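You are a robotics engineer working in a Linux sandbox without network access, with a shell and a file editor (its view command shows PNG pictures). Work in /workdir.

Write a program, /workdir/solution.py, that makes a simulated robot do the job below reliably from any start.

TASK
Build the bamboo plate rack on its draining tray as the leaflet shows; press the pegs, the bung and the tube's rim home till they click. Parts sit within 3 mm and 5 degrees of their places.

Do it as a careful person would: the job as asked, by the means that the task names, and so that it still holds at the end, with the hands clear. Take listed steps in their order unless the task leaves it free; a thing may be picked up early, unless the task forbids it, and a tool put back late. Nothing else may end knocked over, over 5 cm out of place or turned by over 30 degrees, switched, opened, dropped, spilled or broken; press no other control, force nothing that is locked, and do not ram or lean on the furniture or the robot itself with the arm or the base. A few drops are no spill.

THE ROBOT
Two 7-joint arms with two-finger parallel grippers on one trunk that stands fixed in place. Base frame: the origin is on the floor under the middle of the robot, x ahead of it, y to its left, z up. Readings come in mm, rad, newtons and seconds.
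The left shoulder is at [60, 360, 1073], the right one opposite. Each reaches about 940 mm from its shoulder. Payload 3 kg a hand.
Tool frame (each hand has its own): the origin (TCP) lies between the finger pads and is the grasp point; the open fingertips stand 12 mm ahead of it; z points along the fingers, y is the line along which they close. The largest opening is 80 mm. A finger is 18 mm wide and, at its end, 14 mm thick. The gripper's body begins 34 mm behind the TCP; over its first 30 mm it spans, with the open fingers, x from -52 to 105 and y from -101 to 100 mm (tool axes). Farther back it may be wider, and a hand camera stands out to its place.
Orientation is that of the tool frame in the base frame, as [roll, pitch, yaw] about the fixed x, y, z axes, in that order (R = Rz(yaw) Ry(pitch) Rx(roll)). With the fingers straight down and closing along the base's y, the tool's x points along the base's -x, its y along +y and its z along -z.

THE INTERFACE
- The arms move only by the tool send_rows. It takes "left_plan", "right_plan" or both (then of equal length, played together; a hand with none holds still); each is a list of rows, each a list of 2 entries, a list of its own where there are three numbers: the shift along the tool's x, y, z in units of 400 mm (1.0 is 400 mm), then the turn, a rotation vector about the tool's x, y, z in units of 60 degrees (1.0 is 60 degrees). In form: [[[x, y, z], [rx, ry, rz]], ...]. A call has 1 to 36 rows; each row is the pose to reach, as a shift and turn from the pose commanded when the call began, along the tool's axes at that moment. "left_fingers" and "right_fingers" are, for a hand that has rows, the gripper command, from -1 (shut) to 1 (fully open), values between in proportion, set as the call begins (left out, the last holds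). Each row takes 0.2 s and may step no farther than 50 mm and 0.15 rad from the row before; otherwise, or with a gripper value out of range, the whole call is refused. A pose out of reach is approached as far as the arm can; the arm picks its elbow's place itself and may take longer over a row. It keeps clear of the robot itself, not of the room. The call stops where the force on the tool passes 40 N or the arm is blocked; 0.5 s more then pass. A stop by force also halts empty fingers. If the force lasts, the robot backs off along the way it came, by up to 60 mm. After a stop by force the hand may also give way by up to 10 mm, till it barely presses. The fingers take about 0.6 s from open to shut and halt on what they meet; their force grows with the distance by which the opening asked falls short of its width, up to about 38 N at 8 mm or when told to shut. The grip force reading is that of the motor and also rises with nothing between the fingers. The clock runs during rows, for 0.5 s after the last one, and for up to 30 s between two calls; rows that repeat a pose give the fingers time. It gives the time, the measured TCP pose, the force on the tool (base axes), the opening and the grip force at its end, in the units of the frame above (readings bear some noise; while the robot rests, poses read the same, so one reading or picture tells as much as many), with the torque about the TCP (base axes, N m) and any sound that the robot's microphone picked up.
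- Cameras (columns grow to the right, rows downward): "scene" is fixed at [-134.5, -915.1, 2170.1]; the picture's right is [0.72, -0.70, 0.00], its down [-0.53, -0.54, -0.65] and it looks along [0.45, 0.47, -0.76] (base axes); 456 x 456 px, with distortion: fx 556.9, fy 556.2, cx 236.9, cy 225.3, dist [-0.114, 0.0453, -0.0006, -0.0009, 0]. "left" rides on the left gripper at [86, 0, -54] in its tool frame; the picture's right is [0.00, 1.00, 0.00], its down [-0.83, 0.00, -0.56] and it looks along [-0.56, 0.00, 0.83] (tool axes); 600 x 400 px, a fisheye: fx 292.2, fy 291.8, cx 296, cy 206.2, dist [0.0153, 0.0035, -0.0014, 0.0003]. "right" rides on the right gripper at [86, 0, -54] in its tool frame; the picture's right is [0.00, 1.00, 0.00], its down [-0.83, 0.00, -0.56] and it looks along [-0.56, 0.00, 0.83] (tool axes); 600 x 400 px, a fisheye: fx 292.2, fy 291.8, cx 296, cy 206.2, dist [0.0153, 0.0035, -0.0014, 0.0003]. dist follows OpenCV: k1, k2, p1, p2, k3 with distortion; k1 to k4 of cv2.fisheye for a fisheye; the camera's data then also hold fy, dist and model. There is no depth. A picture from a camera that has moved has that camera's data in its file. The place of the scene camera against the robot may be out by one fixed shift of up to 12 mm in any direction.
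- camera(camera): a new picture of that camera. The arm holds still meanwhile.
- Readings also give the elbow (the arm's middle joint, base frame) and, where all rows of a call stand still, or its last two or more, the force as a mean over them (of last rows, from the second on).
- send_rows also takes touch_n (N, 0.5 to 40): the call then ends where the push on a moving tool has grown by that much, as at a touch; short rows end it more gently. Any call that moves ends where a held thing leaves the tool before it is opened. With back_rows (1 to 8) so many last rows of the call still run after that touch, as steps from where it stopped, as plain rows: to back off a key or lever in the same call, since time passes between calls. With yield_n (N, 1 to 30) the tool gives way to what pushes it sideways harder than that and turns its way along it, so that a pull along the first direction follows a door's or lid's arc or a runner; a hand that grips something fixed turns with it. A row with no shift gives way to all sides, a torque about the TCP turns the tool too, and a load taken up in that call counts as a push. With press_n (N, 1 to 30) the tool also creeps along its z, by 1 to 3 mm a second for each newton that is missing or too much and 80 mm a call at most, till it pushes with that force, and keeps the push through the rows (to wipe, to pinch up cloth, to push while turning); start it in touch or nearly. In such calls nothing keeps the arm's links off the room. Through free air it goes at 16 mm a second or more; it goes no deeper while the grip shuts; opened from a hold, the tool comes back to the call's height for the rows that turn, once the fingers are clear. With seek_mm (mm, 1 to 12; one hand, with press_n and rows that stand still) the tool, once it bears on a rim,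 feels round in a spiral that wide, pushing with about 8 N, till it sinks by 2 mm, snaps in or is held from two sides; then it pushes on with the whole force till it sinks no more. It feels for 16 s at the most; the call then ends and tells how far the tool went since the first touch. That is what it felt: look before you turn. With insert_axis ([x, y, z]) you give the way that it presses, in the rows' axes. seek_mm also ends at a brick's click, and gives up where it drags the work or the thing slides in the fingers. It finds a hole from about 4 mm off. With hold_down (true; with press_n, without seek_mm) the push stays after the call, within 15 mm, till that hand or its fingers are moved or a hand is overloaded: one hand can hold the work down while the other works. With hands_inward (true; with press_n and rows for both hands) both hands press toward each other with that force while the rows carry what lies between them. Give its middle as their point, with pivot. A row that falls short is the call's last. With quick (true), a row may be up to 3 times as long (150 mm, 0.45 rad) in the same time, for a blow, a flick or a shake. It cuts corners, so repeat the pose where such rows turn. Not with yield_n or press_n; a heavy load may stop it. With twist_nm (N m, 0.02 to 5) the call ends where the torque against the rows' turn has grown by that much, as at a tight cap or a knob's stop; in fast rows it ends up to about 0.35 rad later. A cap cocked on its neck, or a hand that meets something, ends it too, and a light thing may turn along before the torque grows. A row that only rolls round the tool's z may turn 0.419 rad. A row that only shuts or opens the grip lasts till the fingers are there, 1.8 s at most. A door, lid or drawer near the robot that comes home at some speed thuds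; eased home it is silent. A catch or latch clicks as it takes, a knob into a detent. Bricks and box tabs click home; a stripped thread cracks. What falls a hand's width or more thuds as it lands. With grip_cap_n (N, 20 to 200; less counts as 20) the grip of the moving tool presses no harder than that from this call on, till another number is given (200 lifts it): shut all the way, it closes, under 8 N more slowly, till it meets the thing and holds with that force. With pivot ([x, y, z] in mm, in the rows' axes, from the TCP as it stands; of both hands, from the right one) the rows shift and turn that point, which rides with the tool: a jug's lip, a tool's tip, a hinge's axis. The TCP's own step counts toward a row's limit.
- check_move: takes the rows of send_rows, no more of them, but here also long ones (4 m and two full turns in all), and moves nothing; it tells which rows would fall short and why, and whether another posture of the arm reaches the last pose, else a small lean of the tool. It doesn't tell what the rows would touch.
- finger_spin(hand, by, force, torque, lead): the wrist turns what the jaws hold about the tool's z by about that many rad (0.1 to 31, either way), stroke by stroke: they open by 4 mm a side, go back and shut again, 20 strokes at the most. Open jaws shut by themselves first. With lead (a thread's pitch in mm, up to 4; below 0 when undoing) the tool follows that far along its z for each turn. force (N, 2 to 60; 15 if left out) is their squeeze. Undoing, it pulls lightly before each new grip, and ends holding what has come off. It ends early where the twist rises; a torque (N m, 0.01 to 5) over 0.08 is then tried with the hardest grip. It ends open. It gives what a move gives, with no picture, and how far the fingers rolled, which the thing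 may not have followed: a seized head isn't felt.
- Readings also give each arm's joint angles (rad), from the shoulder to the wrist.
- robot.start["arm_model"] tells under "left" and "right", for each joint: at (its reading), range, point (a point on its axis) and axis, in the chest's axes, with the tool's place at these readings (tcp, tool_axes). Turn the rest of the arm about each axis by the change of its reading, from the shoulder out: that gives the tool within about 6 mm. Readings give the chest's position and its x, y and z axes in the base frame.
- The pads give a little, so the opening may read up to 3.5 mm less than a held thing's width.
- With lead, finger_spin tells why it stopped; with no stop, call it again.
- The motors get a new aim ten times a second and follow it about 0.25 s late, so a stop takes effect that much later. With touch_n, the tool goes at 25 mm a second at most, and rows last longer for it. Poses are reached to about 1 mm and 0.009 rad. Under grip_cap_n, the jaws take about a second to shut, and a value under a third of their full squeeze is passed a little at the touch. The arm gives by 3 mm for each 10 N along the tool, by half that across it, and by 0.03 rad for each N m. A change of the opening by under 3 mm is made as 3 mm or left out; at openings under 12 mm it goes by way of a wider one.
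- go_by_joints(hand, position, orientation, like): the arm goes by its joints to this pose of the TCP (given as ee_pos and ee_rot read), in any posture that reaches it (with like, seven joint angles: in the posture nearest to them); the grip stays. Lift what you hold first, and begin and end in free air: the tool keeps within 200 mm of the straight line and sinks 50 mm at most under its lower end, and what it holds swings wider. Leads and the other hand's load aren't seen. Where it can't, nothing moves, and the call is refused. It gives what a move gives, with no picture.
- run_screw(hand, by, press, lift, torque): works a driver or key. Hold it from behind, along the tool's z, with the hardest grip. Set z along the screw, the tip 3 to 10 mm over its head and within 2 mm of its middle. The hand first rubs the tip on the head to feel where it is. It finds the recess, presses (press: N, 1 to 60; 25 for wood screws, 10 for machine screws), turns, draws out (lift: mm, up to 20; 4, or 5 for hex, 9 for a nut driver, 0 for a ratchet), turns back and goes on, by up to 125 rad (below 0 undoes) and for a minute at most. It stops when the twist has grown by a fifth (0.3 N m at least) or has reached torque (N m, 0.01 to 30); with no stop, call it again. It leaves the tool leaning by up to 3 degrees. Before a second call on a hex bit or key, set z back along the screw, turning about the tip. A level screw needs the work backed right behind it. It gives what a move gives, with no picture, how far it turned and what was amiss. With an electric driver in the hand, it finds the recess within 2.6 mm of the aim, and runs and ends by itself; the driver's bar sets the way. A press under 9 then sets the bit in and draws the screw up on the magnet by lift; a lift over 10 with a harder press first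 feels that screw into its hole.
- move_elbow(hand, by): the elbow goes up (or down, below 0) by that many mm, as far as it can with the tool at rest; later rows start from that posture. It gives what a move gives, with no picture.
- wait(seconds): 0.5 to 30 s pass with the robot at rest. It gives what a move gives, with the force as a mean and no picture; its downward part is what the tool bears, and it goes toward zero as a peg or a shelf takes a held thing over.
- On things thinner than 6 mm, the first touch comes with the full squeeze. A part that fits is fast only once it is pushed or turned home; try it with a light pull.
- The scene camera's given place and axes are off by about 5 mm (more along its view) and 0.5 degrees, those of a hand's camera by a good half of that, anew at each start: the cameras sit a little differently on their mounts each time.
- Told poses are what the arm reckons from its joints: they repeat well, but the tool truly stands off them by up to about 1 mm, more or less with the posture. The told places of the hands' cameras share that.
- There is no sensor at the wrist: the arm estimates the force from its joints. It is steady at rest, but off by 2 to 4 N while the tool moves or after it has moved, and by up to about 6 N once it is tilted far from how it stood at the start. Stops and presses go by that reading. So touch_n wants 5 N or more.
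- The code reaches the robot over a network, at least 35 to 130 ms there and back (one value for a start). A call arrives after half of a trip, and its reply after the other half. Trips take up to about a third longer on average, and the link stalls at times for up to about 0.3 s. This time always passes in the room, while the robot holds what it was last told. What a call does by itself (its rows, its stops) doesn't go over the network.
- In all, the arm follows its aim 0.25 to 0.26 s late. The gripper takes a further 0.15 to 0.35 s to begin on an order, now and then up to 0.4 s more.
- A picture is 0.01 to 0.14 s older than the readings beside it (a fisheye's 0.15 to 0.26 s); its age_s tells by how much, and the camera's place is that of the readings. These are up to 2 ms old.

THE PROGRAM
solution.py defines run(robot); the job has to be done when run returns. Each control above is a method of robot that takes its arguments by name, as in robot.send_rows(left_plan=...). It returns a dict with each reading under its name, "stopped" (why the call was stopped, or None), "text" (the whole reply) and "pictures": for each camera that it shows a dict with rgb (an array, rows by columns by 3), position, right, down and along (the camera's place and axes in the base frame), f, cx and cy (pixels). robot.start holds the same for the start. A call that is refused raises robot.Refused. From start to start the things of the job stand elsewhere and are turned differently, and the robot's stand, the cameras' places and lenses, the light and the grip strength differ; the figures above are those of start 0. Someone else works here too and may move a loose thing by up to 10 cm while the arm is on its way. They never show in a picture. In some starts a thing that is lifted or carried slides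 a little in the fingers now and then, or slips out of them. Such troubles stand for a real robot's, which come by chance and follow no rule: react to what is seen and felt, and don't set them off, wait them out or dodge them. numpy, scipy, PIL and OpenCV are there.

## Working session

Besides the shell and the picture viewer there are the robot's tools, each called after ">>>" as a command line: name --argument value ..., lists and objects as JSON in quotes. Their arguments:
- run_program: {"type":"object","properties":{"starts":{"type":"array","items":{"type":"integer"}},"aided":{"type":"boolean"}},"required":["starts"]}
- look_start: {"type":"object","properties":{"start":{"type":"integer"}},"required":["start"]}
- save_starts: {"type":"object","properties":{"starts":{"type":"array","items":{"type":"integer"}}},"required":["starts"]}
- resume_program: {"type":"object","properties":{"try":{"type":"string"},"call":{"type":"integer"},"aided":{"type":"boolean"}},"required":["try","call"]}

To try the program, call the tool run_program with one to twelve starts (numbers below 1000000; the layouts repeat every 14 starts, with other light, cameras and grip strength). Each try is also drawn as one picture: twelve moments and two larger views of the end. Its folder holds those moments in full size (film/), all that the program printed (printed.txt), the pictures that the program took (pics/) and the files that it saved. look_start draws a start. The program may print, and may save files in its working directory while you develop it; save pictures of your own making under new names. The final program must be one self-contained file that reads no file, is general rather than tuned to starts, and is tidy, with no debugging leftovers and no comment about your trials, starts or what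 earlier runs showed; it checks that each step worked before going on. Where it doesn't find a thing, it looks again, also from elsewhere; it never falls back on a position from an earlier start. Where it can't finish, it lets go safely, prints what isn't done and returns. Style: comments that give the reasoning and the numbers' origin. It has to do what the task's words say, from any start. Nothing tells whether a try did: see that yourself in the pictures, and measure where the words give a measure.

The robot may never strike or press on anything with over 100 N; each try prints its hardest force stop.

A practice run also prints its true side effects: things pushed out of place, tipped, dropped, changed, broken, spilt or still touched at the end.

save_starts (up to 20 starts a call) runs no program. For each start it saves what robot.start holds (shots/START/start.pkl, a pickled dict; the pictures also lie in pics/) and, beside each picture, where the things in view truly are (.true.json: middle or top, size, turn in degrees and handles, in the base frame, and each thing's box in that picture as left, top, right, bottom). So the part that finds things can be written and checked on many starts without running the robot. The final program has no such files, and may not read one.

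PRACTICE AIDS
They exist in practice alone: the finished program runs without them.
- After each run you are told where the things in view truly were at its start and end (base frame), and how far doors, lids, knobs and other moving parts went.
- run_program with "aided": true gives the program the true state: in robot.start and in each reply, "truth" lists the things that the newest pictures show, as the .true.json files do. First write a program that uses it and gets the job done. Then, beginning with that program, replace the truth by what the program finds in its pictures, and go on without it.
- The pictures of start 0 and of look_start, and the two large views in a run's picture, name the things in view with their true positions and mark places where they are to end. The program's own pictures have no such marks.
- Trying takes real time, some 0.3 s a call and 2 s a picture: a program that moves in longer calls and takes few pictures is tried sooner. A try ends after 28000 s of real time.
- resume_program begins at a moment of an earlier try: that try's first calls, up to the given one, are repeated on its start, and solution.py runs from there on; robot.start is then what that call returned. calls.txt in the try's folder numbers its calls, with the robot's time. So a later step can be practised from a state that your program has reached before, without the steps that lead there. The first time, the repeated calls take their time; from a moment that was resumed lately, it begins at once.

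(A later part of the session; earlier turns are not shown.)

>>> run_program --starts '[199,200,201,202,203,204,205,206,207,208,209,210]'

```text
start 199: the program ran to its end; ended at 1136 s after 477 calls; force stops 0; side effects: none; picture: runs/066_start199/film.png
truly, at the start (base frame, mm): draining tray middle [761.0, -61.0, 751.0], turned -87.0 degrees; rack foot middle [853.0, 146.0, 752.0], turned -173.0 degrees; rack rail middle [821.0, 428.0, 751.0], turned 162.0 degrees; rack foot middle [707.0, 293.0, 752.0], turned 1.0 degrees; rack rail middle [921.0, 244.0, 751.0], turned 11.0 degrees; drain sieve middle [638.0, -488.0, 744.0], turned 161.0 degrees; chopstick tube middle [882.0, -451.0, 792.0], turned -58.0 degrees; rack peg middle [649.0, -273.0, 784.0], turned -106.0 degrees; rack peg middle [691.0, -286.0, 784.0], turned -106.0 degrees; rack peg middle [734.0, -298.0, 784.0], turned -106.0 degrees; rack peg middle [776.0, -311.0, 784.0], turned -106.0 degrees; rack peg middle [818.0, -323.0, 784.0], turned -106.0 degrees; rack peg middle [637.0, -316.0, 784.0], turned -106.0 degrees; rack peg middle [679.0, -328.0, 784.0], turned -106.0 degrees; rack peg middle [721.0, -341.0, 784.0], turned -106.0 degrees; rack peg middle [763.0, -353.0, 784.0], turned -106.0 degrees
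truly, at the end (base frame, mm): draining tray middle [761.0, -59.0, 751.0], turned -87.0 degrees; rack foot middle [763.0, -117.0, 756.0], turned -177.0 degrees; rack rail middle [797.0, -19.0, 765.0], turned 93.0 degrees; rack foot middle [754.0, 75.0, 756.0], turned 3.0 degrees; rack rail middle [721.0, -23.0, 765.0], turned -87.0 degrees; drain sieve middle [802.0, -180.0, 748.0], turned 160.0 degrees; chopstick tube middle [801.0, -180.0, 805.0], turned -56.0 degrees; rack peg middle [800.0, -91.0, 804.0], turned -57.0 degrees; rack peg middle [799.0, -55.0, 804.0], turned -103.0 degrees; rack peg middle [720.0, -23.0, 804.0], turned -103.0 degrees; rack peg middle [722.0, -59.0, 804.0], turned -103.0 degrees; rack peg middle [724.0, -95.0, 804.0], turned -101.0 degrees; rack peg middle [717.0, 49.0, 804.0], turned -103.0 degrees; rack peg middle [719.0, 14.0, 804.0], turned -103.0 degrees; rack peg middle [797.0, -19.0, 804.0], turned 163.0 degrees; rack peg middle [795.0, 17.0, 804.0], turned 152.0 degrees
The rack is built.

start 200: the program ran to its end; ended at 1031 s after 454 calls; force stops 0; side effects: none; picture: runs/066_start200/film.png
truly, at the start (base frame, mm): draining tray middle [763.0, -51.0, 751.0], turned -179.0 degrees; rack foot middle [832.0, 93.0, 752.0], turned -3.0 degrees; rack rail middle [760.0, 245.0, 751.0], turned 0.0 degrees; rack foot middle [609.0, 151.0, 752.0], turned 151.0 degrees; rack rail middle [711.0, 373.0, 751.0], turned 135.0 degrees; drain sieve middle [583.0, -537.0, 744.0], turned -25.0 degrees; chopstick tube middle [892.0, -231.0, 792.0], turned -20.0 degrees; rack peg middle [717.0, -385.0, 784.0], turned -68.0 degrees; rack peg middle [758.0, -368.0, 784.0], turned -68.0 degrees;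 rack peg middle [799.0, -352.0, 784.0], turned -68.0 degrees; rack peg middle [839.0, -335.0, 784.0], turned -68.0 degrees; rack peg middle [880.0, -318.0, 784.0], turned -68.0 degrees; rack peg middle [734.0, -426.0, 784.0], turned -68.0 degrees; rack peg middle [775.0, -409.0, 784.0], turned -68.0 degrees; rack peg middle [816.0, -392.0, 784.0], turned -68.0 degrees; rack peg middle [856.0, -376.0, 784.0], turned -68.0 degrees
truly, at the end (base frame, mm): draining tray middle [717.0, -64.0, 751.0], turned -179.0 degrees; rack foot middle [658.0, -65.0, 756.0], turned 91.0 degrees; rack rail middle [753.0, -26.0, 765.0], turned 1.0 degrees; rack foot middle [850.0, -62.0, 756.0], turned 91.0 degrees; rack rail middle [755.0, -101.0, 765.0], turned 1.0 degrees; chopstick tube middle [595.0, -100.0, 805.0], turned -18.0 degrees; rack peg middle [683.0, -102.0, 804.0], turned -74.0 degrees; rack peg middle [719.0, -26.0, 804.0], turned -73.0 degrees; rack peg middle [754.0, -26.0, 804.0], turned -73.0 degrees; rack peg middle [791.0, -101.0, 804.0], turned -104.0 degrees; rack peg middle [825.0, -25.0, 804.0], turned -104.0 degrees; rack peg middle [681.0, -27.0, 804.0], turned -58.0 degrees; rack peg middle [719.0, -102.0, 804.0], turned -74.0 degrees; rack peg middle [755.0, -101.0, 804.0], turned -74.0 degrees; rack peg middle [789.0, -25.0, 804.0], turned -29.0 degrees; rack peg middle [827.0, -100.0, 804.0], turned -59.0 degrees
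The rack is built.

start 201: the program ran to its end; ended at 907 s after 402 calls; force stops 0; side effects: none; picture: runs/066_start201/film.png
truly, at the start (base frame, mm): draining tray middle [701.0, 44.0, 751.0], turned -97.0 degrees; rack foot middle [713.0, 278.0, 752.0], turned 1.0 degrees; rack rail middle [898.0, 141.0, 751.0], turned 104.0 degrees; rack foot middle [829.0, 367.0, 752.0], turned 19.0 degrees; rack rail middle [671.0, 472.0, 751.0], turned 68.0 degrees; drain sieve middle [564.0, -224.0, 744.0], turned 99.0 degrees; chopstick tube middle [744.0, -371.0, 792.0], turned 99.0 degrees; rack peg middle [664.0, -192.0, 784.0], turned -96.0 degrees; rack peg middle [707.0, -196.0, 784.0], turned -96.0 degrees; rack peg middle [751.0, -201.0, 784.0], turned -96.0 degrees; rack peg middle [795.0, -205.0, 784.0], turned -96.0 degrees; rack peg middle [839.0, -210.0, 784.0], turned -96.0 degrees; rack peg middle [659.0, -236.0, 784.0], turned -96.0 degrees; rack peg middle [703.0, -240.0, 784.0], turned -96.0 degrees; rack peg middle [747.0, -245.0, 784.0], turned -96.0 degrees; rack peg middle [791.0, -249.0, 784.0], turned -96.0 degrees
truly, at the end (base frame, mm): draining tray middle [704.0, 45.0, 751.0], turned -97.0 degrees; rack foot middle [720.0, 178.0, 756.0], turned -7.0 degrees; rack rail middle [670.0, 86.0, 765.0], turned -97.0 degrees; rack foot middle [697.0, -13.0, 756.0], turned -7.0 degrees; rack rail middle [746.0, 78.0, 765.0], turned 83.0 degrees; chopstick tube middle [723.0, -80.0, 805.0], turned 104.0 degrees; rack peg middle [738.0, 7.0, 804.0], turned -67.0 degrees; rack peg middle [742.0, 43.0, 804.0], turned -97.0 degrees; rack peg middle [746.0, 78.0, 804.0], turned -51.0 degrees; rack peg middle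 [751.0, 114.0, 804.0], turned -52.0 degrees; rack peg middle [755.0, 150.0, 804.0], turned -66.0 degrees; rack peg middle [679.0, 158.0, 804.0], turned -97.0 degrees; rack peg middle [675.0, 122.0, 804.0], turned -112.0 degrees; rack peg middle [671.0, 87.0, 804.0], turned -81.0 degrees; rack peg middle [667.0, 52.0, 804.0], turned -82.0 degrees; rack peg middle [662.0, 15.0, 804.0], turned -97.0 degrees
The rack is built.

start 202: the program ran to its end; ended at 1199 s after 519 calls; force stops 0; side effects: none; picture: runs/066_start202/film.png
truly, at the start (base frame, mm): draining tray middle [717.0, 95.0, 751.0], turned 15.0 degrees; rack foot middle [692.0, 317.0, 752.0], turned -13.0 degrees; rack rail middle [704.0, 440.0, 751.0], turned -4.0 degrees; rack foot middle [891.0, 282.0, 752.0], turned 21.0 degrees; rack rail middle [790.0, 563.0, 751.0], turned 30.0 degrees; drain sieve middle [742.0, -355.0, 744.0], turned 59.0 degrees; chopstick tube middle [579.0, -156.0, 792.0], turned 121.0 degrees; rack peg middle [681.0, -88.0, 784.0], turned -92.0 degrees; rack peg middle [725.0, -89.0, 784.0], turned -92.0 degrees; rack peg middle [769.0, -90.0, 784.0], turned -92.0 degrees; rack peg middle [813.0, -92.0, 784.0], turned -92.0 degrees; rack peg middle [857.0, -93.0, 784.0], turned -92.0 degrees; rack peg middle [680.0, -132.0, 784.0], turned -92.0 degrees; rack peg middle [724.0, -133.0, 784.0], turned -92.0 degrees; rack peg middle [768.0, -134.0, 784.0], turned -92.0 degrees; rack peg middle [812.0, -136.0, 784.0], turned -92.0 degrees
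truly, at the end (base frame, mm): draining tray middle [718.0, 97.0, 751.0], turned 15.0 degrees; rack foot middle [588.0, 63.0, 756.0], turned -75.0 degrees; rack rail middle [690.0, 51.0, 765.0], turned 15.0 degrees; rack foot middle [773.0, 112.0, 756.0], turned -75.0 degrees; rack rail middle [671.0, 124.0, 765.0], turned 15.0 degrees; chopstick tube middle [827.0, 160.0, 805.0], turned 120.0 degrees; rack peg middle [601.0, 106.0, 804.0], turned -90.0 degrees; rack peg middle [656.0, 42.0, 804.0], turned -90.0 degrees; rack peg middle [690.0, 51.0, 804.0], turned -90.0 degrees; rack peg middle [705.0, 134.0, 804.0], turned -75.0 degrees; rack peg middle [760.0, 69.0, 804.0], turned -90.0 degrees; rack peg middle [620.0, 32.0, 804.0], turned -45.0 degrees; rack peg middle [636.0, 115.0, 804.0], turned -90.0 degrees; rack peg middle [671.0, 124.0, 804.0], turned -90.0 degrees; rack peg middle [725.0, 60.0, 804.0], turned -90.0 degrees; rack peg middle [740.0, 143.0, 804.0], turned -75.0 degrees
The rack is built.

start 203: the program ran to its end; ended at 958 s after 434 calls; force stops 0; side effects: none; picture: runs/066_start203/film.png
truly, at the start (base frame, mm): draining tray middle [788.0, -101.0, 751.0], turned -80.0 degrees; rack foot middle [735.0, 116.0, 752.0], turned 1.0 degrees; rack rail middle [760.0, 245.0, 751.0], turned 0.0 degrees; rack foot middle [669.0, 165.0, 752.0], turned -177.0 degrees; rack rail middle [781.0, 371.0, 751.0], turned 30.0 degrees; drain sieve middle [631.0, -367.0, 744.0], turned 140.0 degrees; chopstick tube middle [576.0, -459.0, 792.0], turned -38.0 degrees; rack peg middle [735.0, -370.0, 784.0], turned -81.0 degrees; rack peg middle [778.0, -363.0, 784.0], turned -81.0 degrees; rack peg middle [822.0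, -356.0, 784.0], turned -81.0 degrees; rack peg middle [865.0, -349.0, 784.0], turned -81.0 degrees; rack peg middle [908.0, -342.0, 784.0], turned -81.0 degrees; rack peg middle [742.0, -413.0, 784.0], turned -81.0 degrees; rack peg middle [785.0, -406.0, 784.0], turned -81.0 degrees; rack peg middle [829.0, -399.0, 784.0], turned -81.0 degrees; rack peg middle [872.0, -392.0, 784.0], turned -81.0 degrees
truly, at the end (base frame, mm): draining tray middle [790.0, -104.0, 751.0], turned -80.0 degrees; rack foot middle [766.0, 28.0, 756.0], turned 11.0 degrees; rack rail middle [746.0, -74.0, 765.0], turned -79.0 degrees; rack foot middle [800.0, -161.0, 756.0], turned -169.0 degrees; rack rail middle [820.0, -60.0, 765.0], turned 100.0 degrees; chopstick tube middle [845.0, -217.0, 805.0], turned -42.0 degrees; rack peg middle [833.0, -130.0, 804.0], turned -50.0 degrees; rack peg middle [827.0, -95.0, 804.0], turned -80.0 degrees; rack peg middle [820.0, -60.0, 804.0], turned -36.0 degrees; rack peg middle [814.0, -24.0, 804.0], turned -35.0 degrees; rack peg middle [807.0, 11.0, 804.0], turned -65.0 degrees; rack peg middle [732.0, -3.0, 804.0], turned -80.0 degrees; rack peg middle [739.0, -38.0, 804.0], turned -94.0 degrees; rack peg middle [746.0, -74.0, 804.0], turned -94.0 degrees; rack peg middle [752.0, -109.0, 804.0], turned 71.0 degrees; rack peg middle [759.0, -144.0, 804.0], turned 55.0 degrees
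The rack is built.

start 204: the program ran to its end; ended at 917 s after 413 calls; force stops 0; side effects: none; picture: runs/066_start204/film.png
truly, at the start (base frame, mm): draining tray middle [758.0, 36.0, 751.0], turned -91.0 degrees; rack foot middle [849.0, 274.0, 752.0], turned -6.0 degrees; rack rail middle [786.0, 376.0, 751.0], turned 1.0 degrees; rack foot middle [650.0, 332.0, 752.0], turned -4.0 degrees; rack rail middle [703.0, 469.0, 751.0], turned 17.0 degrees; drain sieve middle [699.0, -350.0, 744.0], turned -119.0 degrees; chopstick tube middle [819.0, -418.0, 792.0], turned 54.0 degrees; rack peg middle [672.0, -173.0, 784.0], turned -90.0 degrees; rack peg middle [716.0, -173.0, 784.0], turned -90.0 degrees; rack peg middle [760.0, -173.0, 784.0], turned -90.0 degrees; rack peg middle [804.0, -173.0, 784.0], turned -90.0 degrees; rack peg middle [848.0, -173.0, 784.0], turned -90.0 degrees; rack peg middle [672.0, -217.0, 784.0], turned -90.0 degrees; rack peg middle [716.0, -217.0, 784.0], turned -90.0 degrees; rack peg middle [760.0, -217.0, 784.0], turned -90.0 degrees; rack peg middle [804.0, -217.0, 784.0], turned -90.0 degrees
truly, at the end (base frame, mm): draining tray middle [758.0, 37.0, 751.0], turned -91.0 degrees; rack foot middle [756.0, -22.0, 756.0], turned -1.0 degrees; rack rail middle [795.0, 74.0, 765.0], turned -91.0 degrees; rack foot middle [759.0, 170.0, 756.0], turned -1.0 degrees; rack rail middle [719.0, 74.0, 765.0], turned -91.0 degrees; chopstick tube middle [790.0, -86.0, 805.0], turned 54.0 degrees; rack peg middle [796.0, 146.0, 804.0], turned -76.0 degrees; rack peg middle [796.0, 110.0, 804.0], turned -1.0 degrees; rack peg middle [795.0, 74.0, 804.0], turned 0.0 degrees; rack peg middle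 [795.0, 38.0, 804.0], turned -46.0 degrees; rack peg middle [794.0, 2.0, 804.0], turned -46.0 degrees; rack peg middle [720.0, 146.0, 804.0], turned -60.0 degrees; rack peg middle [720.0, 110.0, 804.0], turned 14.0 degrees; rack peg middle [719.0, 74.0, 804.0], turned -76.0 degrees; rack peg middle [719.0, 38.0, 804.0], turned -76.0 degrees; rack peg middle [718.0, 2.0, 804.0], turned -106.0 degrees
The rack is built.

start 205: the program ran to its end; ended at 1505 s after 560 calls; force stops 0; side effects: none; picture: runs/066_start205/film.png
truly, at the start (base frame, mm): draining tray middle [744.0, -44.0, 751.0], turned 99.0 degrees; rack foot middle [699.0, 420.0, 752.0], turned 114.0 degrees; rack rail middle [678.0, 245.0, 751.0], turned 0.0 degrees; rack foot middle [829.0, 173.0, 752.0], turned 2.0 degrees; rack rail middle [762.0, 289.0, 751.0], turned 3.0 degrees; drain sieve middle [570.0, -227.0, 744.0], turned -149.0 degrees; chopstick tube middle [929.0, -390.0, 792.0], turned -138.0 degrees; rack peg middle [631.0, -323.0, 784.0], turned -97.0 degrees; rack peg middle [675.0, -328.0, 784.0], turned -97.0 degrees; rack peg middle [718.0, -334.0, 784.0], turned -97.0 degrees; rack peg middle [762.0, -340.0, 784.0], turned -97.0 degrees; rack peg middle [806.0, -345.0, 784.0], turned -97.0 degrees; rack peg middle [625.0, -366.0, 784.0], turned -97.0 degrees; rack peg middle [669.0, -372.0, 784.0], turned -97.0 degrees; rack peg middle [713.0, -378.0, 784.0], turned -97.0 degrees; rack peg middle [756.0, -383.0, 784.0], turned -97.0 degrees
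truly, at the end (base frame, mm): draining tray middle [744.0, -44.0, 751.0], turned 99.0 degrees; rack foot middle [735.0, 13.0, 756.0], turned -171.0 degrees; rack rail middle [711.0, -87.0, 765.0], turned -81.0 degrees; rack foot middle [764.0, -176.0, 756.0], turned 9.0 degrees; rack rail middle [786.0, -76.0, 765.0], turned -81.0 degrees; drain sieve middle [693.0, 73.0, 748.0], turned -155.0 degrees; chopstick tube middle [693.0, 73.0, 805.0], turned -131.0 degrees; rack peg middle [777.0, -5.0, 804.0], turned -96.0 degrees; rack peg middle [781.0, -40.0, 804.0], turned -96.0 degrees; rack peg middle [787.0, -74.0, 804.0], turned -70.0 degrees; rack peg middle [717.0, -122.0, 804.0], turned -122.0 degrees; rack peg middle [797.0, -147.0, 804.0], turned -102.0 degrees; rack peg middle [701.0, -15.0, 804.0], turned -96.0 degrees; rack peg middle [706.0, -51.0, 804.0], turned -97.0 degrees; rack peg middle [712.0, -87.0, 804.0], turned -97.0 degrees; rack peg middle [792.0, -111.0, 804.0], turned 132.0 degrees
The rack is built.

start 206: the program ran to its end; ended at 973 s after 437 calls; force stops 0; side effects: none; picture: runs/066_start206/film.png
truly, at the start (base frame, mm): draining tray middle [788.0, 2.0, 751.0], turned -78.0 degrees; rack foot middle [774.0, 240.0, 752.0], turned 3.0 degrees; rack rail middle [690.0, 491.0, 751.0], turned -17.0 degrees; rack foot middle [615.0, 227.0, 752.0], turned -80.0 degrees; rack rail middle [820.0, 343.0, 751.0], turned 170.0 degrees; drain sieve middle [603.0, -461.0, 744.0], turned 57.0 degrees; chopstick tube middle [844.0, -416.0, 792.0], turned -60.0 degrees; rack peg middle [636.0, -227.0, 784.0], turned -92.0 degrees; rack peg middle [680.0, -228.0, 784.0], turned -92.0 degrees; rack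 peg middle [724.0, -230.0, 784.0], turned -92.0 degrees; rack peg middle [768.0, -231.0, 784.0], turned -92.0 degrees; rack peg middle [812.0, -232.0, 784.0], turned -92.0 degrees; rack peg middle [635.0, -271.0, 784.0], turned -92.0 degrees; rack peg middle [679.0, -272.0, 784.0], turned -92.0 degrees; rack peg middle [723.0, -274.0, 784.0], turned -92.0 degrees; rack peg middle [767.0, -275.0, 784.0], turned -92.0 degrees
truly, at the end (base frame, mm): draining tray middle [756.0, 2.0, 751.0], turned -78.0 degrees; rack foot middle [728.0, 133.0, 756.0], turned 12.0 degrees; rack rail middle [784.0, 46.0, 765.0], turned -78.0 degrees; rack foot middle [767.0, -55.0, 756.0], turned -168.0 degrees; rack rail middle [710.0, 30.0, 765.0], turned 102.0 degrees; chopstick tube middle [815.0, -109.0, 805.0], turned -63.0 degrees; rack peg middle [769.0, 117.0, 804.0], turned -63.0 degrees; rack peg middle [777.0, 81.0, 804.0], turned 12.0 degrees; rack peg middle [784.0, 46.0, 804.0], turned -4.0 degrees; rack peg middle [792.0, 11.0, 804.0], turned -3.0 degrees; rack peg middle [799.0, -24.0, 804.0], turned -77.0 degrees; rack peg middle [725.0, -40.0, 804.0], turned -93.0 degrees; rack peg middle [718.0, -4.0, 804.0], turned -93.0 degrees; rack peg middle [710.0, 30.0, 804.0], turned -94.0 degrees; rack peg middle [703.0, 66.0, 804.0], turned -94.0 degrees; rack peg middle [695.0, 101.0, 804.0], turned -94.0 degrees
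The rack is built.

start 207: the program ran to its end; ended at 961 s after 437 calls; force stops 0; side effects: none; picture: runs/066_start207/film.png
truly, at the start (base frame, mm): draining tray middle [766.0, -76.0, 751.0], turned 174.0 degrees; rack foot middle [650.0, 157.0, 752.0], turned 53.0 degrees; rack rail middle [841.0, 336.0, 751.0], turned -177.0 degrees; rack foot middle [809.0, 220.0, 752.0], turned -33.0 degrees; rack rail middle [674.0, 420.0, 751.0], turned 15.0 degrees; drain sieve middle [684.0, -437.0, 744.0], turned 36.0 degrees; chopstick tube middle [771.0, -439.0, 792.0], turned -71.0 degrees; rack peg middle [610.0, -285.0, 784.0], turned -74.0 degrees; rack peg middle [652.0, -273.0, 784.0], turned -74.0 degrees; rack peg middle [694.0, -261.0, 784.0], turned -74.0 degrees; rack peg middle [737.0, -249.0, 784.0], turned -74.0 degrees; rack peg middle [779.0, -237.0, 784.0], turned -74.0 degrees; rack peg middle [622.0, -328.0, 784.0], turned -74.0 degrees; rack peg middle [664.0, -316.0, 784.0], turned -74.0 degrees; rack peg middle [706.0, -303.0, 784.0], turned -74.0 degrees; rack peg middle [749.0, -291.0, 784.0], turned -74.0 degrees
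truly, at the end (base frame, mm): draining tray middle [693.0, -72.0, 751.0], turned 174.0 degrees; rack foot middle [826.0, -86.0, 756.0], turned 84.0 degrees; rack rail middle [733.0, -38.0, 765.0], turned 174.0 degrees; rack foot middle [634.0, -66.0, 756.0], turned -96.0 degrees; rack rail middle [726.0, -114.0, 765.0], turned 174.0 degrees; chopstick tube middle [569.0, -94.0, 805.0], turned -77.0 degrees; rack peg middle [805.0, -45.0, 804.0], turned -66.0 degrees; rack peg middle [769.0, -42.0, 804.0], turned -80.0 degrees; rack peg middle [733.0, -38.0, 804.0], turned -81.0 degrees; rack peg middle [698.0, -35.0, 804.0], turned -80.0 degrees; rack peg middle [662.0, -31.0, 804.0], turned -80.0 degrees; rack peg middle [798.0, -121.0, 804.0], turned -81.0 degrees; rack peg middle [762.0, -117.0, 804.0], turned -81.0 degrees; rack peg middle [726.0, -114.0, 804.0], turned -81.0 degrees; rack peg middle [690.0, -110.0, 804.0], turned -81.0 degrees; rack peg middle [654.0, -106.0, 804.0], turned -81.0 degrees
The rack is built.

start 208: the program ran to its end; ended at 1120 s after 473 calls; force stops 0; side effects: none; picture: runs/066_start208/film.png
truly, at the start (base frame, mm): draining tray middle [764.0, 93.0, 751.0], turned -8.0 degrees; rack foot middle [636.0, 330.0, 752.0], turned -16.0 degrees; rack rail middle [816.0, 408.0, 751.0], turned -177.0 degrees; rack foot middle [876.0, 313.0, 752.0], turned 165.0 degrees; rack rail middle [797.0, 484.0, 751.0], turned 15.0 degrees; drain sieve middle [921.0, -418.0, 744.0], turned -144.0 degrees; chopstick tube middle [957.0, -329.0, 792.0], turned 111.0 degrees; rack peg middle [670.0, -199.0, 784.0], turned -92.0 degrees; rack peg middle [714.0, -201.0, 784.0], turned -92.0 degrees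; rack peg middle [758.0, -203.0, 784.0], turned -92.0 degrees; rack peg middle [802.0, -204.0, 784.0], turned -92.0 degrees; rack peg middle [845.0, -206.0, 784.0], turned -92.0 degrees; rack peg middle [668.0, -243.0, 784.0], turned -92.0 degrees; rack peg middle [712.0, -245.0, 784.0], turned -92.0 degrees; rack peg middle [756.0, -247.0, 784.0], turned -92.0 degrees; rack peg middle [800.0, -248.0, 784.0], turned -92.0 degrees
truly, at the end (base frame, mm): draining tray middle [732.0, 101.0, 751.0], turned -9.0 degrees; rack foot middle [599.0, 123.0, 756.0], turned -99.0 degrees; rack rail middle [700.0, 145.0, 765.0], turned 171.0 degrees; rack foot middle [789.0, 93.0, 756.0], turned 81.0 degrees; rack rail middle [688.0, 70.0, 765.0], turned -9.0 degrees; chopstick tube middle [859.0, 117.0, 805.0], turned 102.0 degrees; rack peg middle [771.0, 134.0, 804.0], turned -69.0 degrees; rack peg middle [735.0, 140.0, 804.0], turned -40.0 degrees; rack peg middle [700.0, 145.0, 804.0], turned -69.0 degrees; rack peg middle [664.0, 151.0, 804.0], turned -84.0 degrees; rack peg middle [629.0, 156.0, 804.0], turned -99.0 degrees; rack peg middle [617.0, 82.0, 804.0], turned -83.0 degrees; rack peg middle [653.0, 76.0, 804.0], turned -99.0 degrees; rack peg middle [688.0, 70.0, 804.0], turned -99.0 degrees; rack peg middle [723.0, 65.0, 804.0], turned -69.0 degrees; rack peg middle [759.0, 59.0, 804.0], turned -70.0 degrees
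The rack is built.

start 209: the program ran to its end; ended at 925 s after 411 calls; force stops 0; side effects: none; picture: runs/066_start209/film.png
truly, at the start (base frame, mm): draining tray middle [747.0, -4.0, 751.0], turned -88.0 degrees; rack foot middle [750.0, 208.0, 752.0], turned 10.0 degrees; rack rail middle [821.0, 347.0, 751.0], turned -5.0 degrees; rack foot middle [875.0, 280.0, 752.0], turned 7.0 degrees; rack rail middle [674.0, 502.0, 751.0], turned 146.0 degrees; drain sieve middle [586.0, -444.0, 744.0], turned -50.0 degrees; chopstick tube middle [769.0, -429.0, 792.0], turned -165.0 degrees; rack peg middle [685.0, -287.0, 784.0], turned -76.0 degrees; rack peg middle [728.0, -276.0, 784.0], turned -76.0 degrees; rack peg middle [771.0, -266.0, 784.0], turned -76.0 degrees; rack peg middle [813.0, -255.0, 784.0], turned -76.0 degrees; rack peg middle [856.0, -245.0, 784.0], turned -76.0 degrees; rack peg middle [696.0, -330.0, 784.0], turned -76.0 degrees; rack peg middle [738.0, -319.0, 784.0], turned -76.0 degrees; rack peg middle [781.0, -309.0, 784.0], turned -76.0 degrees; rack peg middle [824.0, -298.0, 784.0], turned -76.0 degrees
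truly, at the end (base frame, mm): draining tray middle [747.0, -2.0, 751.0], turned -87.0 degrees; rack foot middle [741.0, 131.0, 756.0], turned 3.0 degrees; rack rail middle [707.0, 33.0, 765.0], turned -87.0 degrees; rack foot middle [749.0, -61.0, 756.0], turned 3.0 degrees; rack rail middle [783.0, 37.0, 765.0], turned 93.0 degrees; drain sieve middle [788.0, -122.0, 748.0], turned -48.0 degrees; chopstick tube middle [787.0, -122.0, 805.0], turned -160.0 degrees; rack peg middle [786.0, -35.0, 804.0], turned 3.0 degrees; rack peg middle [784.0, 1.0, 804.0], turned -27.0 degrees; rack peg middle [783.0, 37.0, 804.0], turned -43.0 degrees; rack peg middle [781.0, 73.0, 804.0], turned -42.0 degrees; rack peg middle [779.0, 109.0, 804.0], turned -42.0 degrees; rack peg middle [703.0, 105.0, 804.0], turned -72.0 degrees; rack peg middle [705.0, 69.0, 804.0], turned -73.0 degrees; rack peg middle [707.0, 34.0, 804.0], turned -72.0 degrees; rack peg middle [708.0, -3.0, 804.0], turned -72.0 degrees
The rack is built.

start 210: the program ran to its end; ended at 1006 s after 449 calls; force stops 0; side effects: none; picture: runs/066_start210/film.png
truly, at the start (base frame, mm): draining tray middle [781.0, -101.0, 751.0], turned -109.0 degrees; rack foot middle [652.0, 159.0, 752.0], turned -179.0 degrees; rack rail middle [743.0, 415.0, 751.0], turned 12.0 degrees; rack foot middle [771.0, 211.0, 752.0], turned 169.0 degrees; rack rail middle [684.0, 320.0, 751.0], turned -165.0 degrees; drain sieve middle [923.0, -425.0, 744.0], turned 175.0 degrees; chopstick tube middle [851.0, -526.0, 792.0], turned 49.0 degrees; rack peg middle [651.0, -349.0, 784.0], turned -82.0 degrees; rack peg middle [694.0, -343.0, 784.0], turned -82.0 degrees; rack peg middle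 [738.0, -336.0, 784.0], turned -82.0 degrees; rack peg middle [781.0, -330.0, 784.0], turned -82.0 degrees; rack peg middle [825.0, -323.0, 784.0], turned -82.0 degrees; rack peg middle [657.0, -393.0, 784.0], turned -82.0 degrees; rack peg middle [701.0, -386.0, 784.0], turned -82.0 degrees; rack peg middle [744.0, -380.0, 784.0], turned -82.0 degrees; rack peg middle [788.0, -373.0, 784.0], turned -82.0 degrees
truly, at the end (base frame, mm): draining tray middle [783.0, -100.0, 751.0], turned -109.0 degrees; rack foot middle [825.0, 28.0, 756.0], turned 161.0 degrees; rack rail middle [757.0, -52.0, 765.0], turned -109.0 degrees; rack foot middle [764.0, -154.0, 756.0], turned 161.0 degrees; rack rail middle [830.0, -75.0, 765.0], turned -109.0 degrees; drain sieve middle [777.0, -226.0, 748.0], turned -39.0 degrees; chopstick tube middle [775.0, -226.0, 805.0], turned 45.0 degrees; rack peg middle [853.0, -7.0, 804.0], turned -4.0 degrees; rack peg middle [842.0, -41.0, 804.0], turned -49.0 degrees; rack peg middle [830.0, -75.0, 804.0], turned -107.0 degrees; rack peg middle [819.0, -109.0, 804.0], turned -64.0 degrees; rack peg middle [735.0, -120.0, 804.0], turned -78.0 degrees; rack peg middle [780.0, 17.0, 804.0], turned -79.0 degrees; rack peg middle [769.0, -17.0, 804.0], turned -79.0 degrees; rack peg middle [758.0, -52.0, 805.0], turned -79.0 degrees; rack peg middle [746.0, -86.0, 804.0], turned -79.0 degrees
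The rack is built.
```

```bash
cd /workdir && md5sum solution.py old/final_066.py && ls runs | tail -15 && ls runs/066_start205 && cat runs/066_start205/printed.txt && head -30 runs/066_start205/calls.txt
```

```text
64839b2f0b04acc2683be10bc2db51ef  solution.py
64839b2f0b04acc2683be10bc2db51ef  old/final_066.py
065_start196
065_start197
065_start198
066_start199
066_start200
066_start201
066_start202
066_start203
066_start204
066_start205
066_start206
066_start207
066_start208
066_start209
066_start210
calls.txt
film
film.png
pics
printed.txt
solution.py
The rack is built.
1 3.4 s send_rows
2 5.6 s send_rows
3 10.2 s send_rows
4 13.8 s send_rows
5 13.9 s camera
6 16.6 s send_rows
7 16.7 s camera
8 19.3 s send_rows
9 19.4 s camera
10 21.8 s send_rows
11 21.9 s camera
12 26.1 s send_rows
13 26.2 s camera
14 30.4 s send_rows
15 30.5 s camera
16 34.4 s send_rows
17 39.0 s send_rows
18 42.6 s send_rows
19 42.7 s camera
20 45.3 s send_rows
21 45.4 s camera
22 48.0 s send_rows
23 48.1 s camera
24 50.5 s send_rows
25 50.6 s camera
26 55.1 s send_rows
27 55.2 s camera
28 59.4 s send_rows
29 59.5 s camera
30 92.0 s send_rows
```

View /workdir/runs/066_start205/film.png

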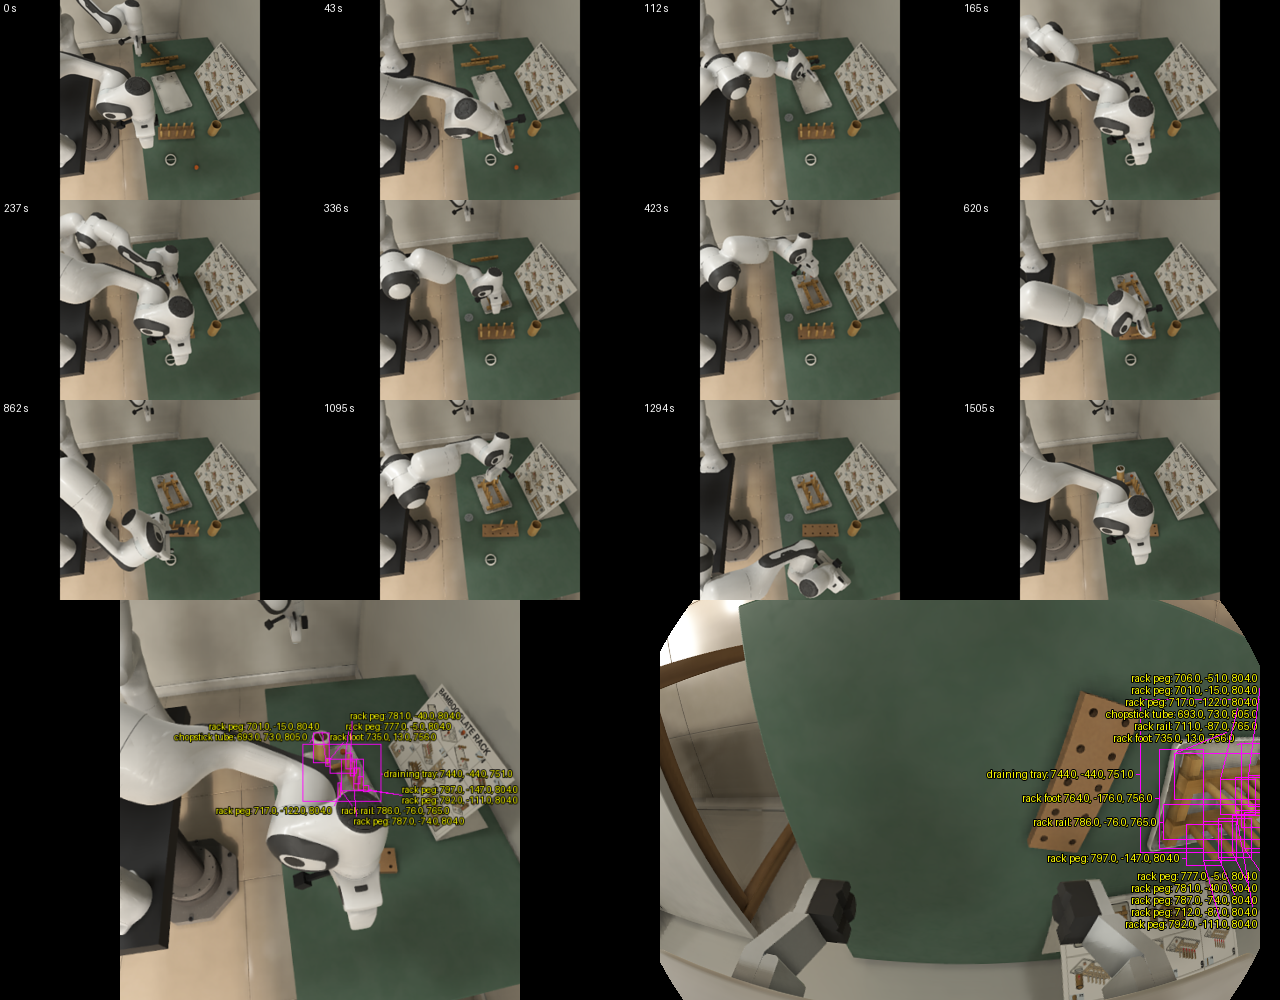

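```bash
cd /workdir && for s in $(seq 199 210); do d=runs/066_start$s; echo $s $(wc -l < $d/calls.txt) $(tail -1 $d/calls.txt) $(ls $d/pics | wc -l) $(cat $d/printed.txt); done; ls runs/066_start205/film; ls runs/066_start205/pics | head -20
```

```text
199 477 477 1135.6 s send_rows 178 The rack is built.
200 454 454 1030.8 s send_rows 156 The rack is built.
201 402 402 907.1 s send_rows 146 The rack is built.
202 519 519 1199.3 s send_rows 186 The rack is built.
203 434 434 958.2 s send_rows 150 The rack is built.
204 413 413 916.7 s send_rows 150 The rack is built.
205 560 560 1505.2 s send_rows 240 The rack is built.
206 437 437 972.5 s send_rows 160 The rack is built.
207 437 437 960.6 s send_rows 162 The rack is built.
208 473 473 1119.9 s send_rows 164 The rack is built.
209 411 411 924.8 s send_rows 146 The rack is built.
210 449 449 1005.6 s send_rows 158 The rack is built.
00_0s.png
01_43s.png
02_112s.png
03_165s.png
04_237s.png
05_336s.png
06_423s.png
07_620s.png
08_862s.png
09_1095s.png
10_1294s.png
11_1505s.png
000_left.json
000_left.png
000_right.json
000_right.png
000_scene.json
000_scene.png
007_left.json
007_left.png
009_left.json
009_left.png
012_left.json
012_left.png
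014_left.json
014_left.png
017_left.json
017_left.png
019_left.json
019_left.png
025_right.json
025_right.png
```

```bash
cd /workdir && python3 - <<'E'
from PIL import Image, ImageDraw
import glob
# film moments of 205 enlarged
fs=sorted(glob.glob('runs/066_start205/film/*.png'))
print([Image.open(f).size for f in fs][:2])
W=Image.new('RGB',(1600,800))
for i,f in enumerate(fs[8:12]):
    im=Image.open(f).convert('RGB')
    w,h=im.size
    c=im.crop((int(w*.35),int(h*.25),int(w*.9),int(h*.85))).resize((400,436),Image.LANCZOS)
    W.paste(c,(i*400,0))
W.crop((0,0,1600,436)).save('tmp/f205.png')
# last program picture of each of 12 runs
W=Image.new('RGB',(1800,1600))
for k,s in enumerate(range(199,211)):
    ps=sorted(glob.glob(f'runs/066_start{s}/pics/*.png'),key=lambda p:int(p.split('/')[-1].split('_')[0]))
    im=Image.open(ps[-1]).convert('RGB')
    ImageDraw.Draw(im).text((60,10),f'{s} {ps[-1].split("/")[-1]}',fill=(255,255,0))
    W.paste(im,((k%3)*600,(k//3)*400))
W.save('tmp/last066.png')
E
```

```text
[(640, 400), (640, 400)]
```

View /workdir/tmp/f205.png

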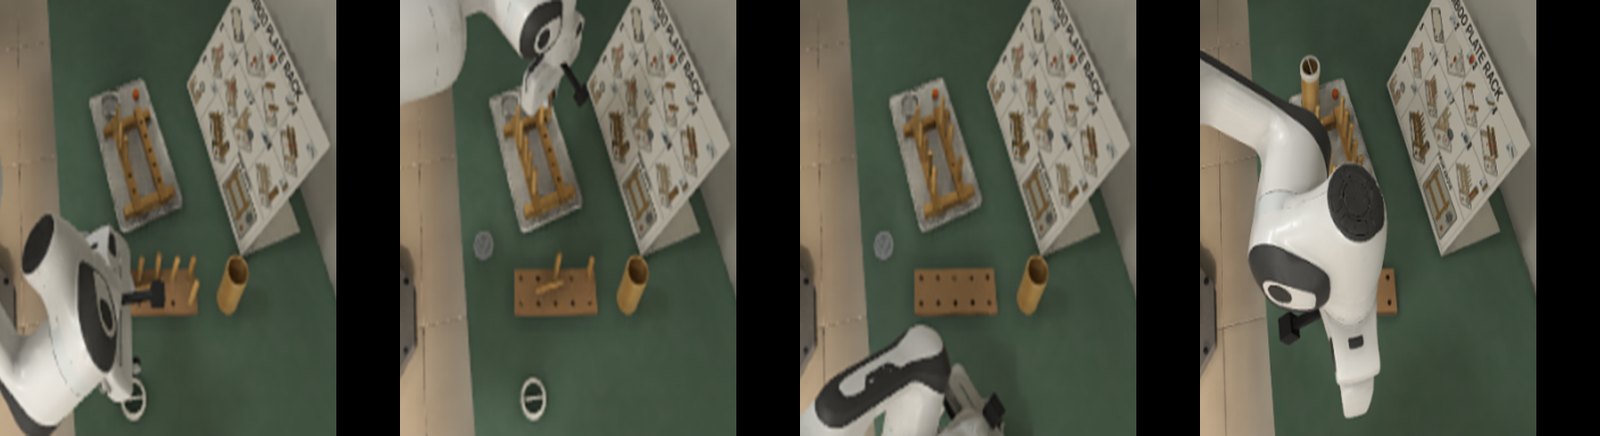

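View /workdir/tmp/last066.png

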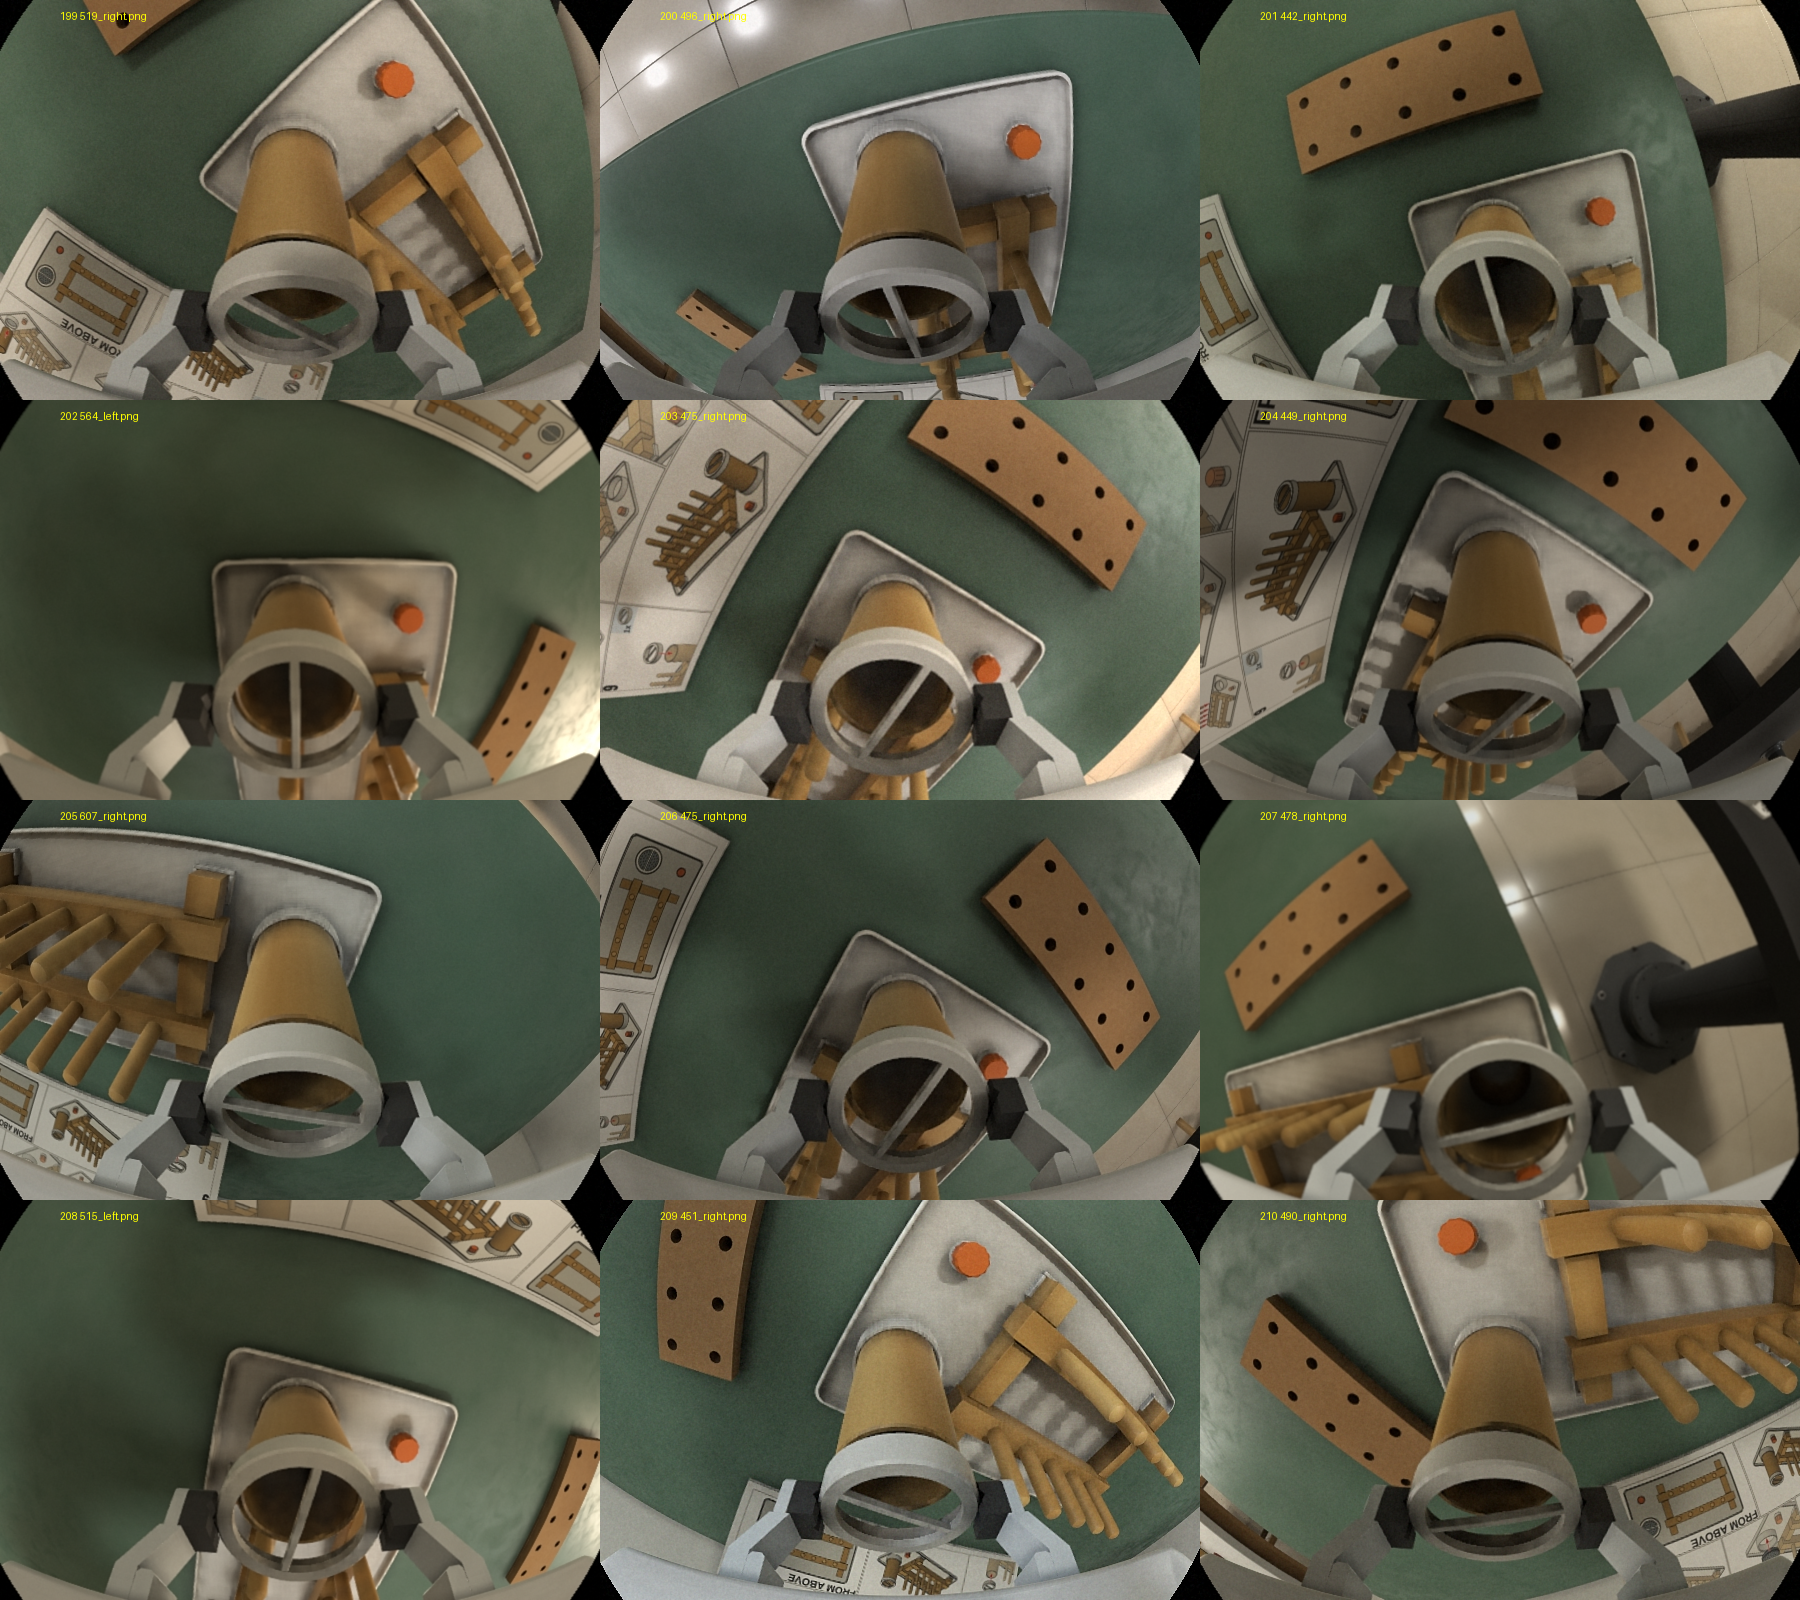

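```bash
cd /workdir && python3 - <<'E'
from PIL import Image, ImageDraw
import glob
W=Image.new('RGB',(1800,1350))
for k,s in enumerate(range(199,211)):
    f=sorted(glob.glob(f'runs/066_start{s}/film/*.png'))[-1]
    im=Image.open(f).convert('RGB').crop((220,50,520,350)).resize((450,450),Image.LANCZOS)
    ImageDraw.Draw(im).text((6,6),f'{s} {f.split("/")[-1]}',fill=(255,255,0))
    W.paste(im,((k%4)*450,(k//4)*450))
W.save('tmp/end066.png')
for s in range(199,211):
    L=[l.split() for l in open(f'runs/066_start{s}/calls.txt')]
    import collections
    c=collections.Counter(l[3] for l in L)
    # run lengths between camera calls
    print(s,dict(c))
E
awk '{print $4}' runs/066_start205/calls.txt | sort | uniq -c; awk 'NF>4' runs/066_start2*/calls.txt | head
```

```text
199 {'send_rows': 391, 'camera': 86}
200 {'send_rows': 379, 'camera': 75}
201 {'send_rows': 332, 'camera': 70}
202 {'send_rows': 427, 'camera': 90, 'go_by_joints': 2}
203 {'send_rows': 362, 'camera': 72}
204 {'send_rows': 341, 'camera': 72}
205 {'send_rows': 441, 'camera': 117, 'go_by_joints': 2}
206 {'send_rows': 360, 'camera': 77}
207 {'send_rows': 359, 'camera': 78}
208 {'send_rows': 392, 'camera': 79, 'go_by_joints': 2}
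209 {'send_rows': 341, 'camera': 70}
210 {'send_rows': 373, 'camera': 76}
    117 camera
      2 go_by_joints
    441 send_rows
```

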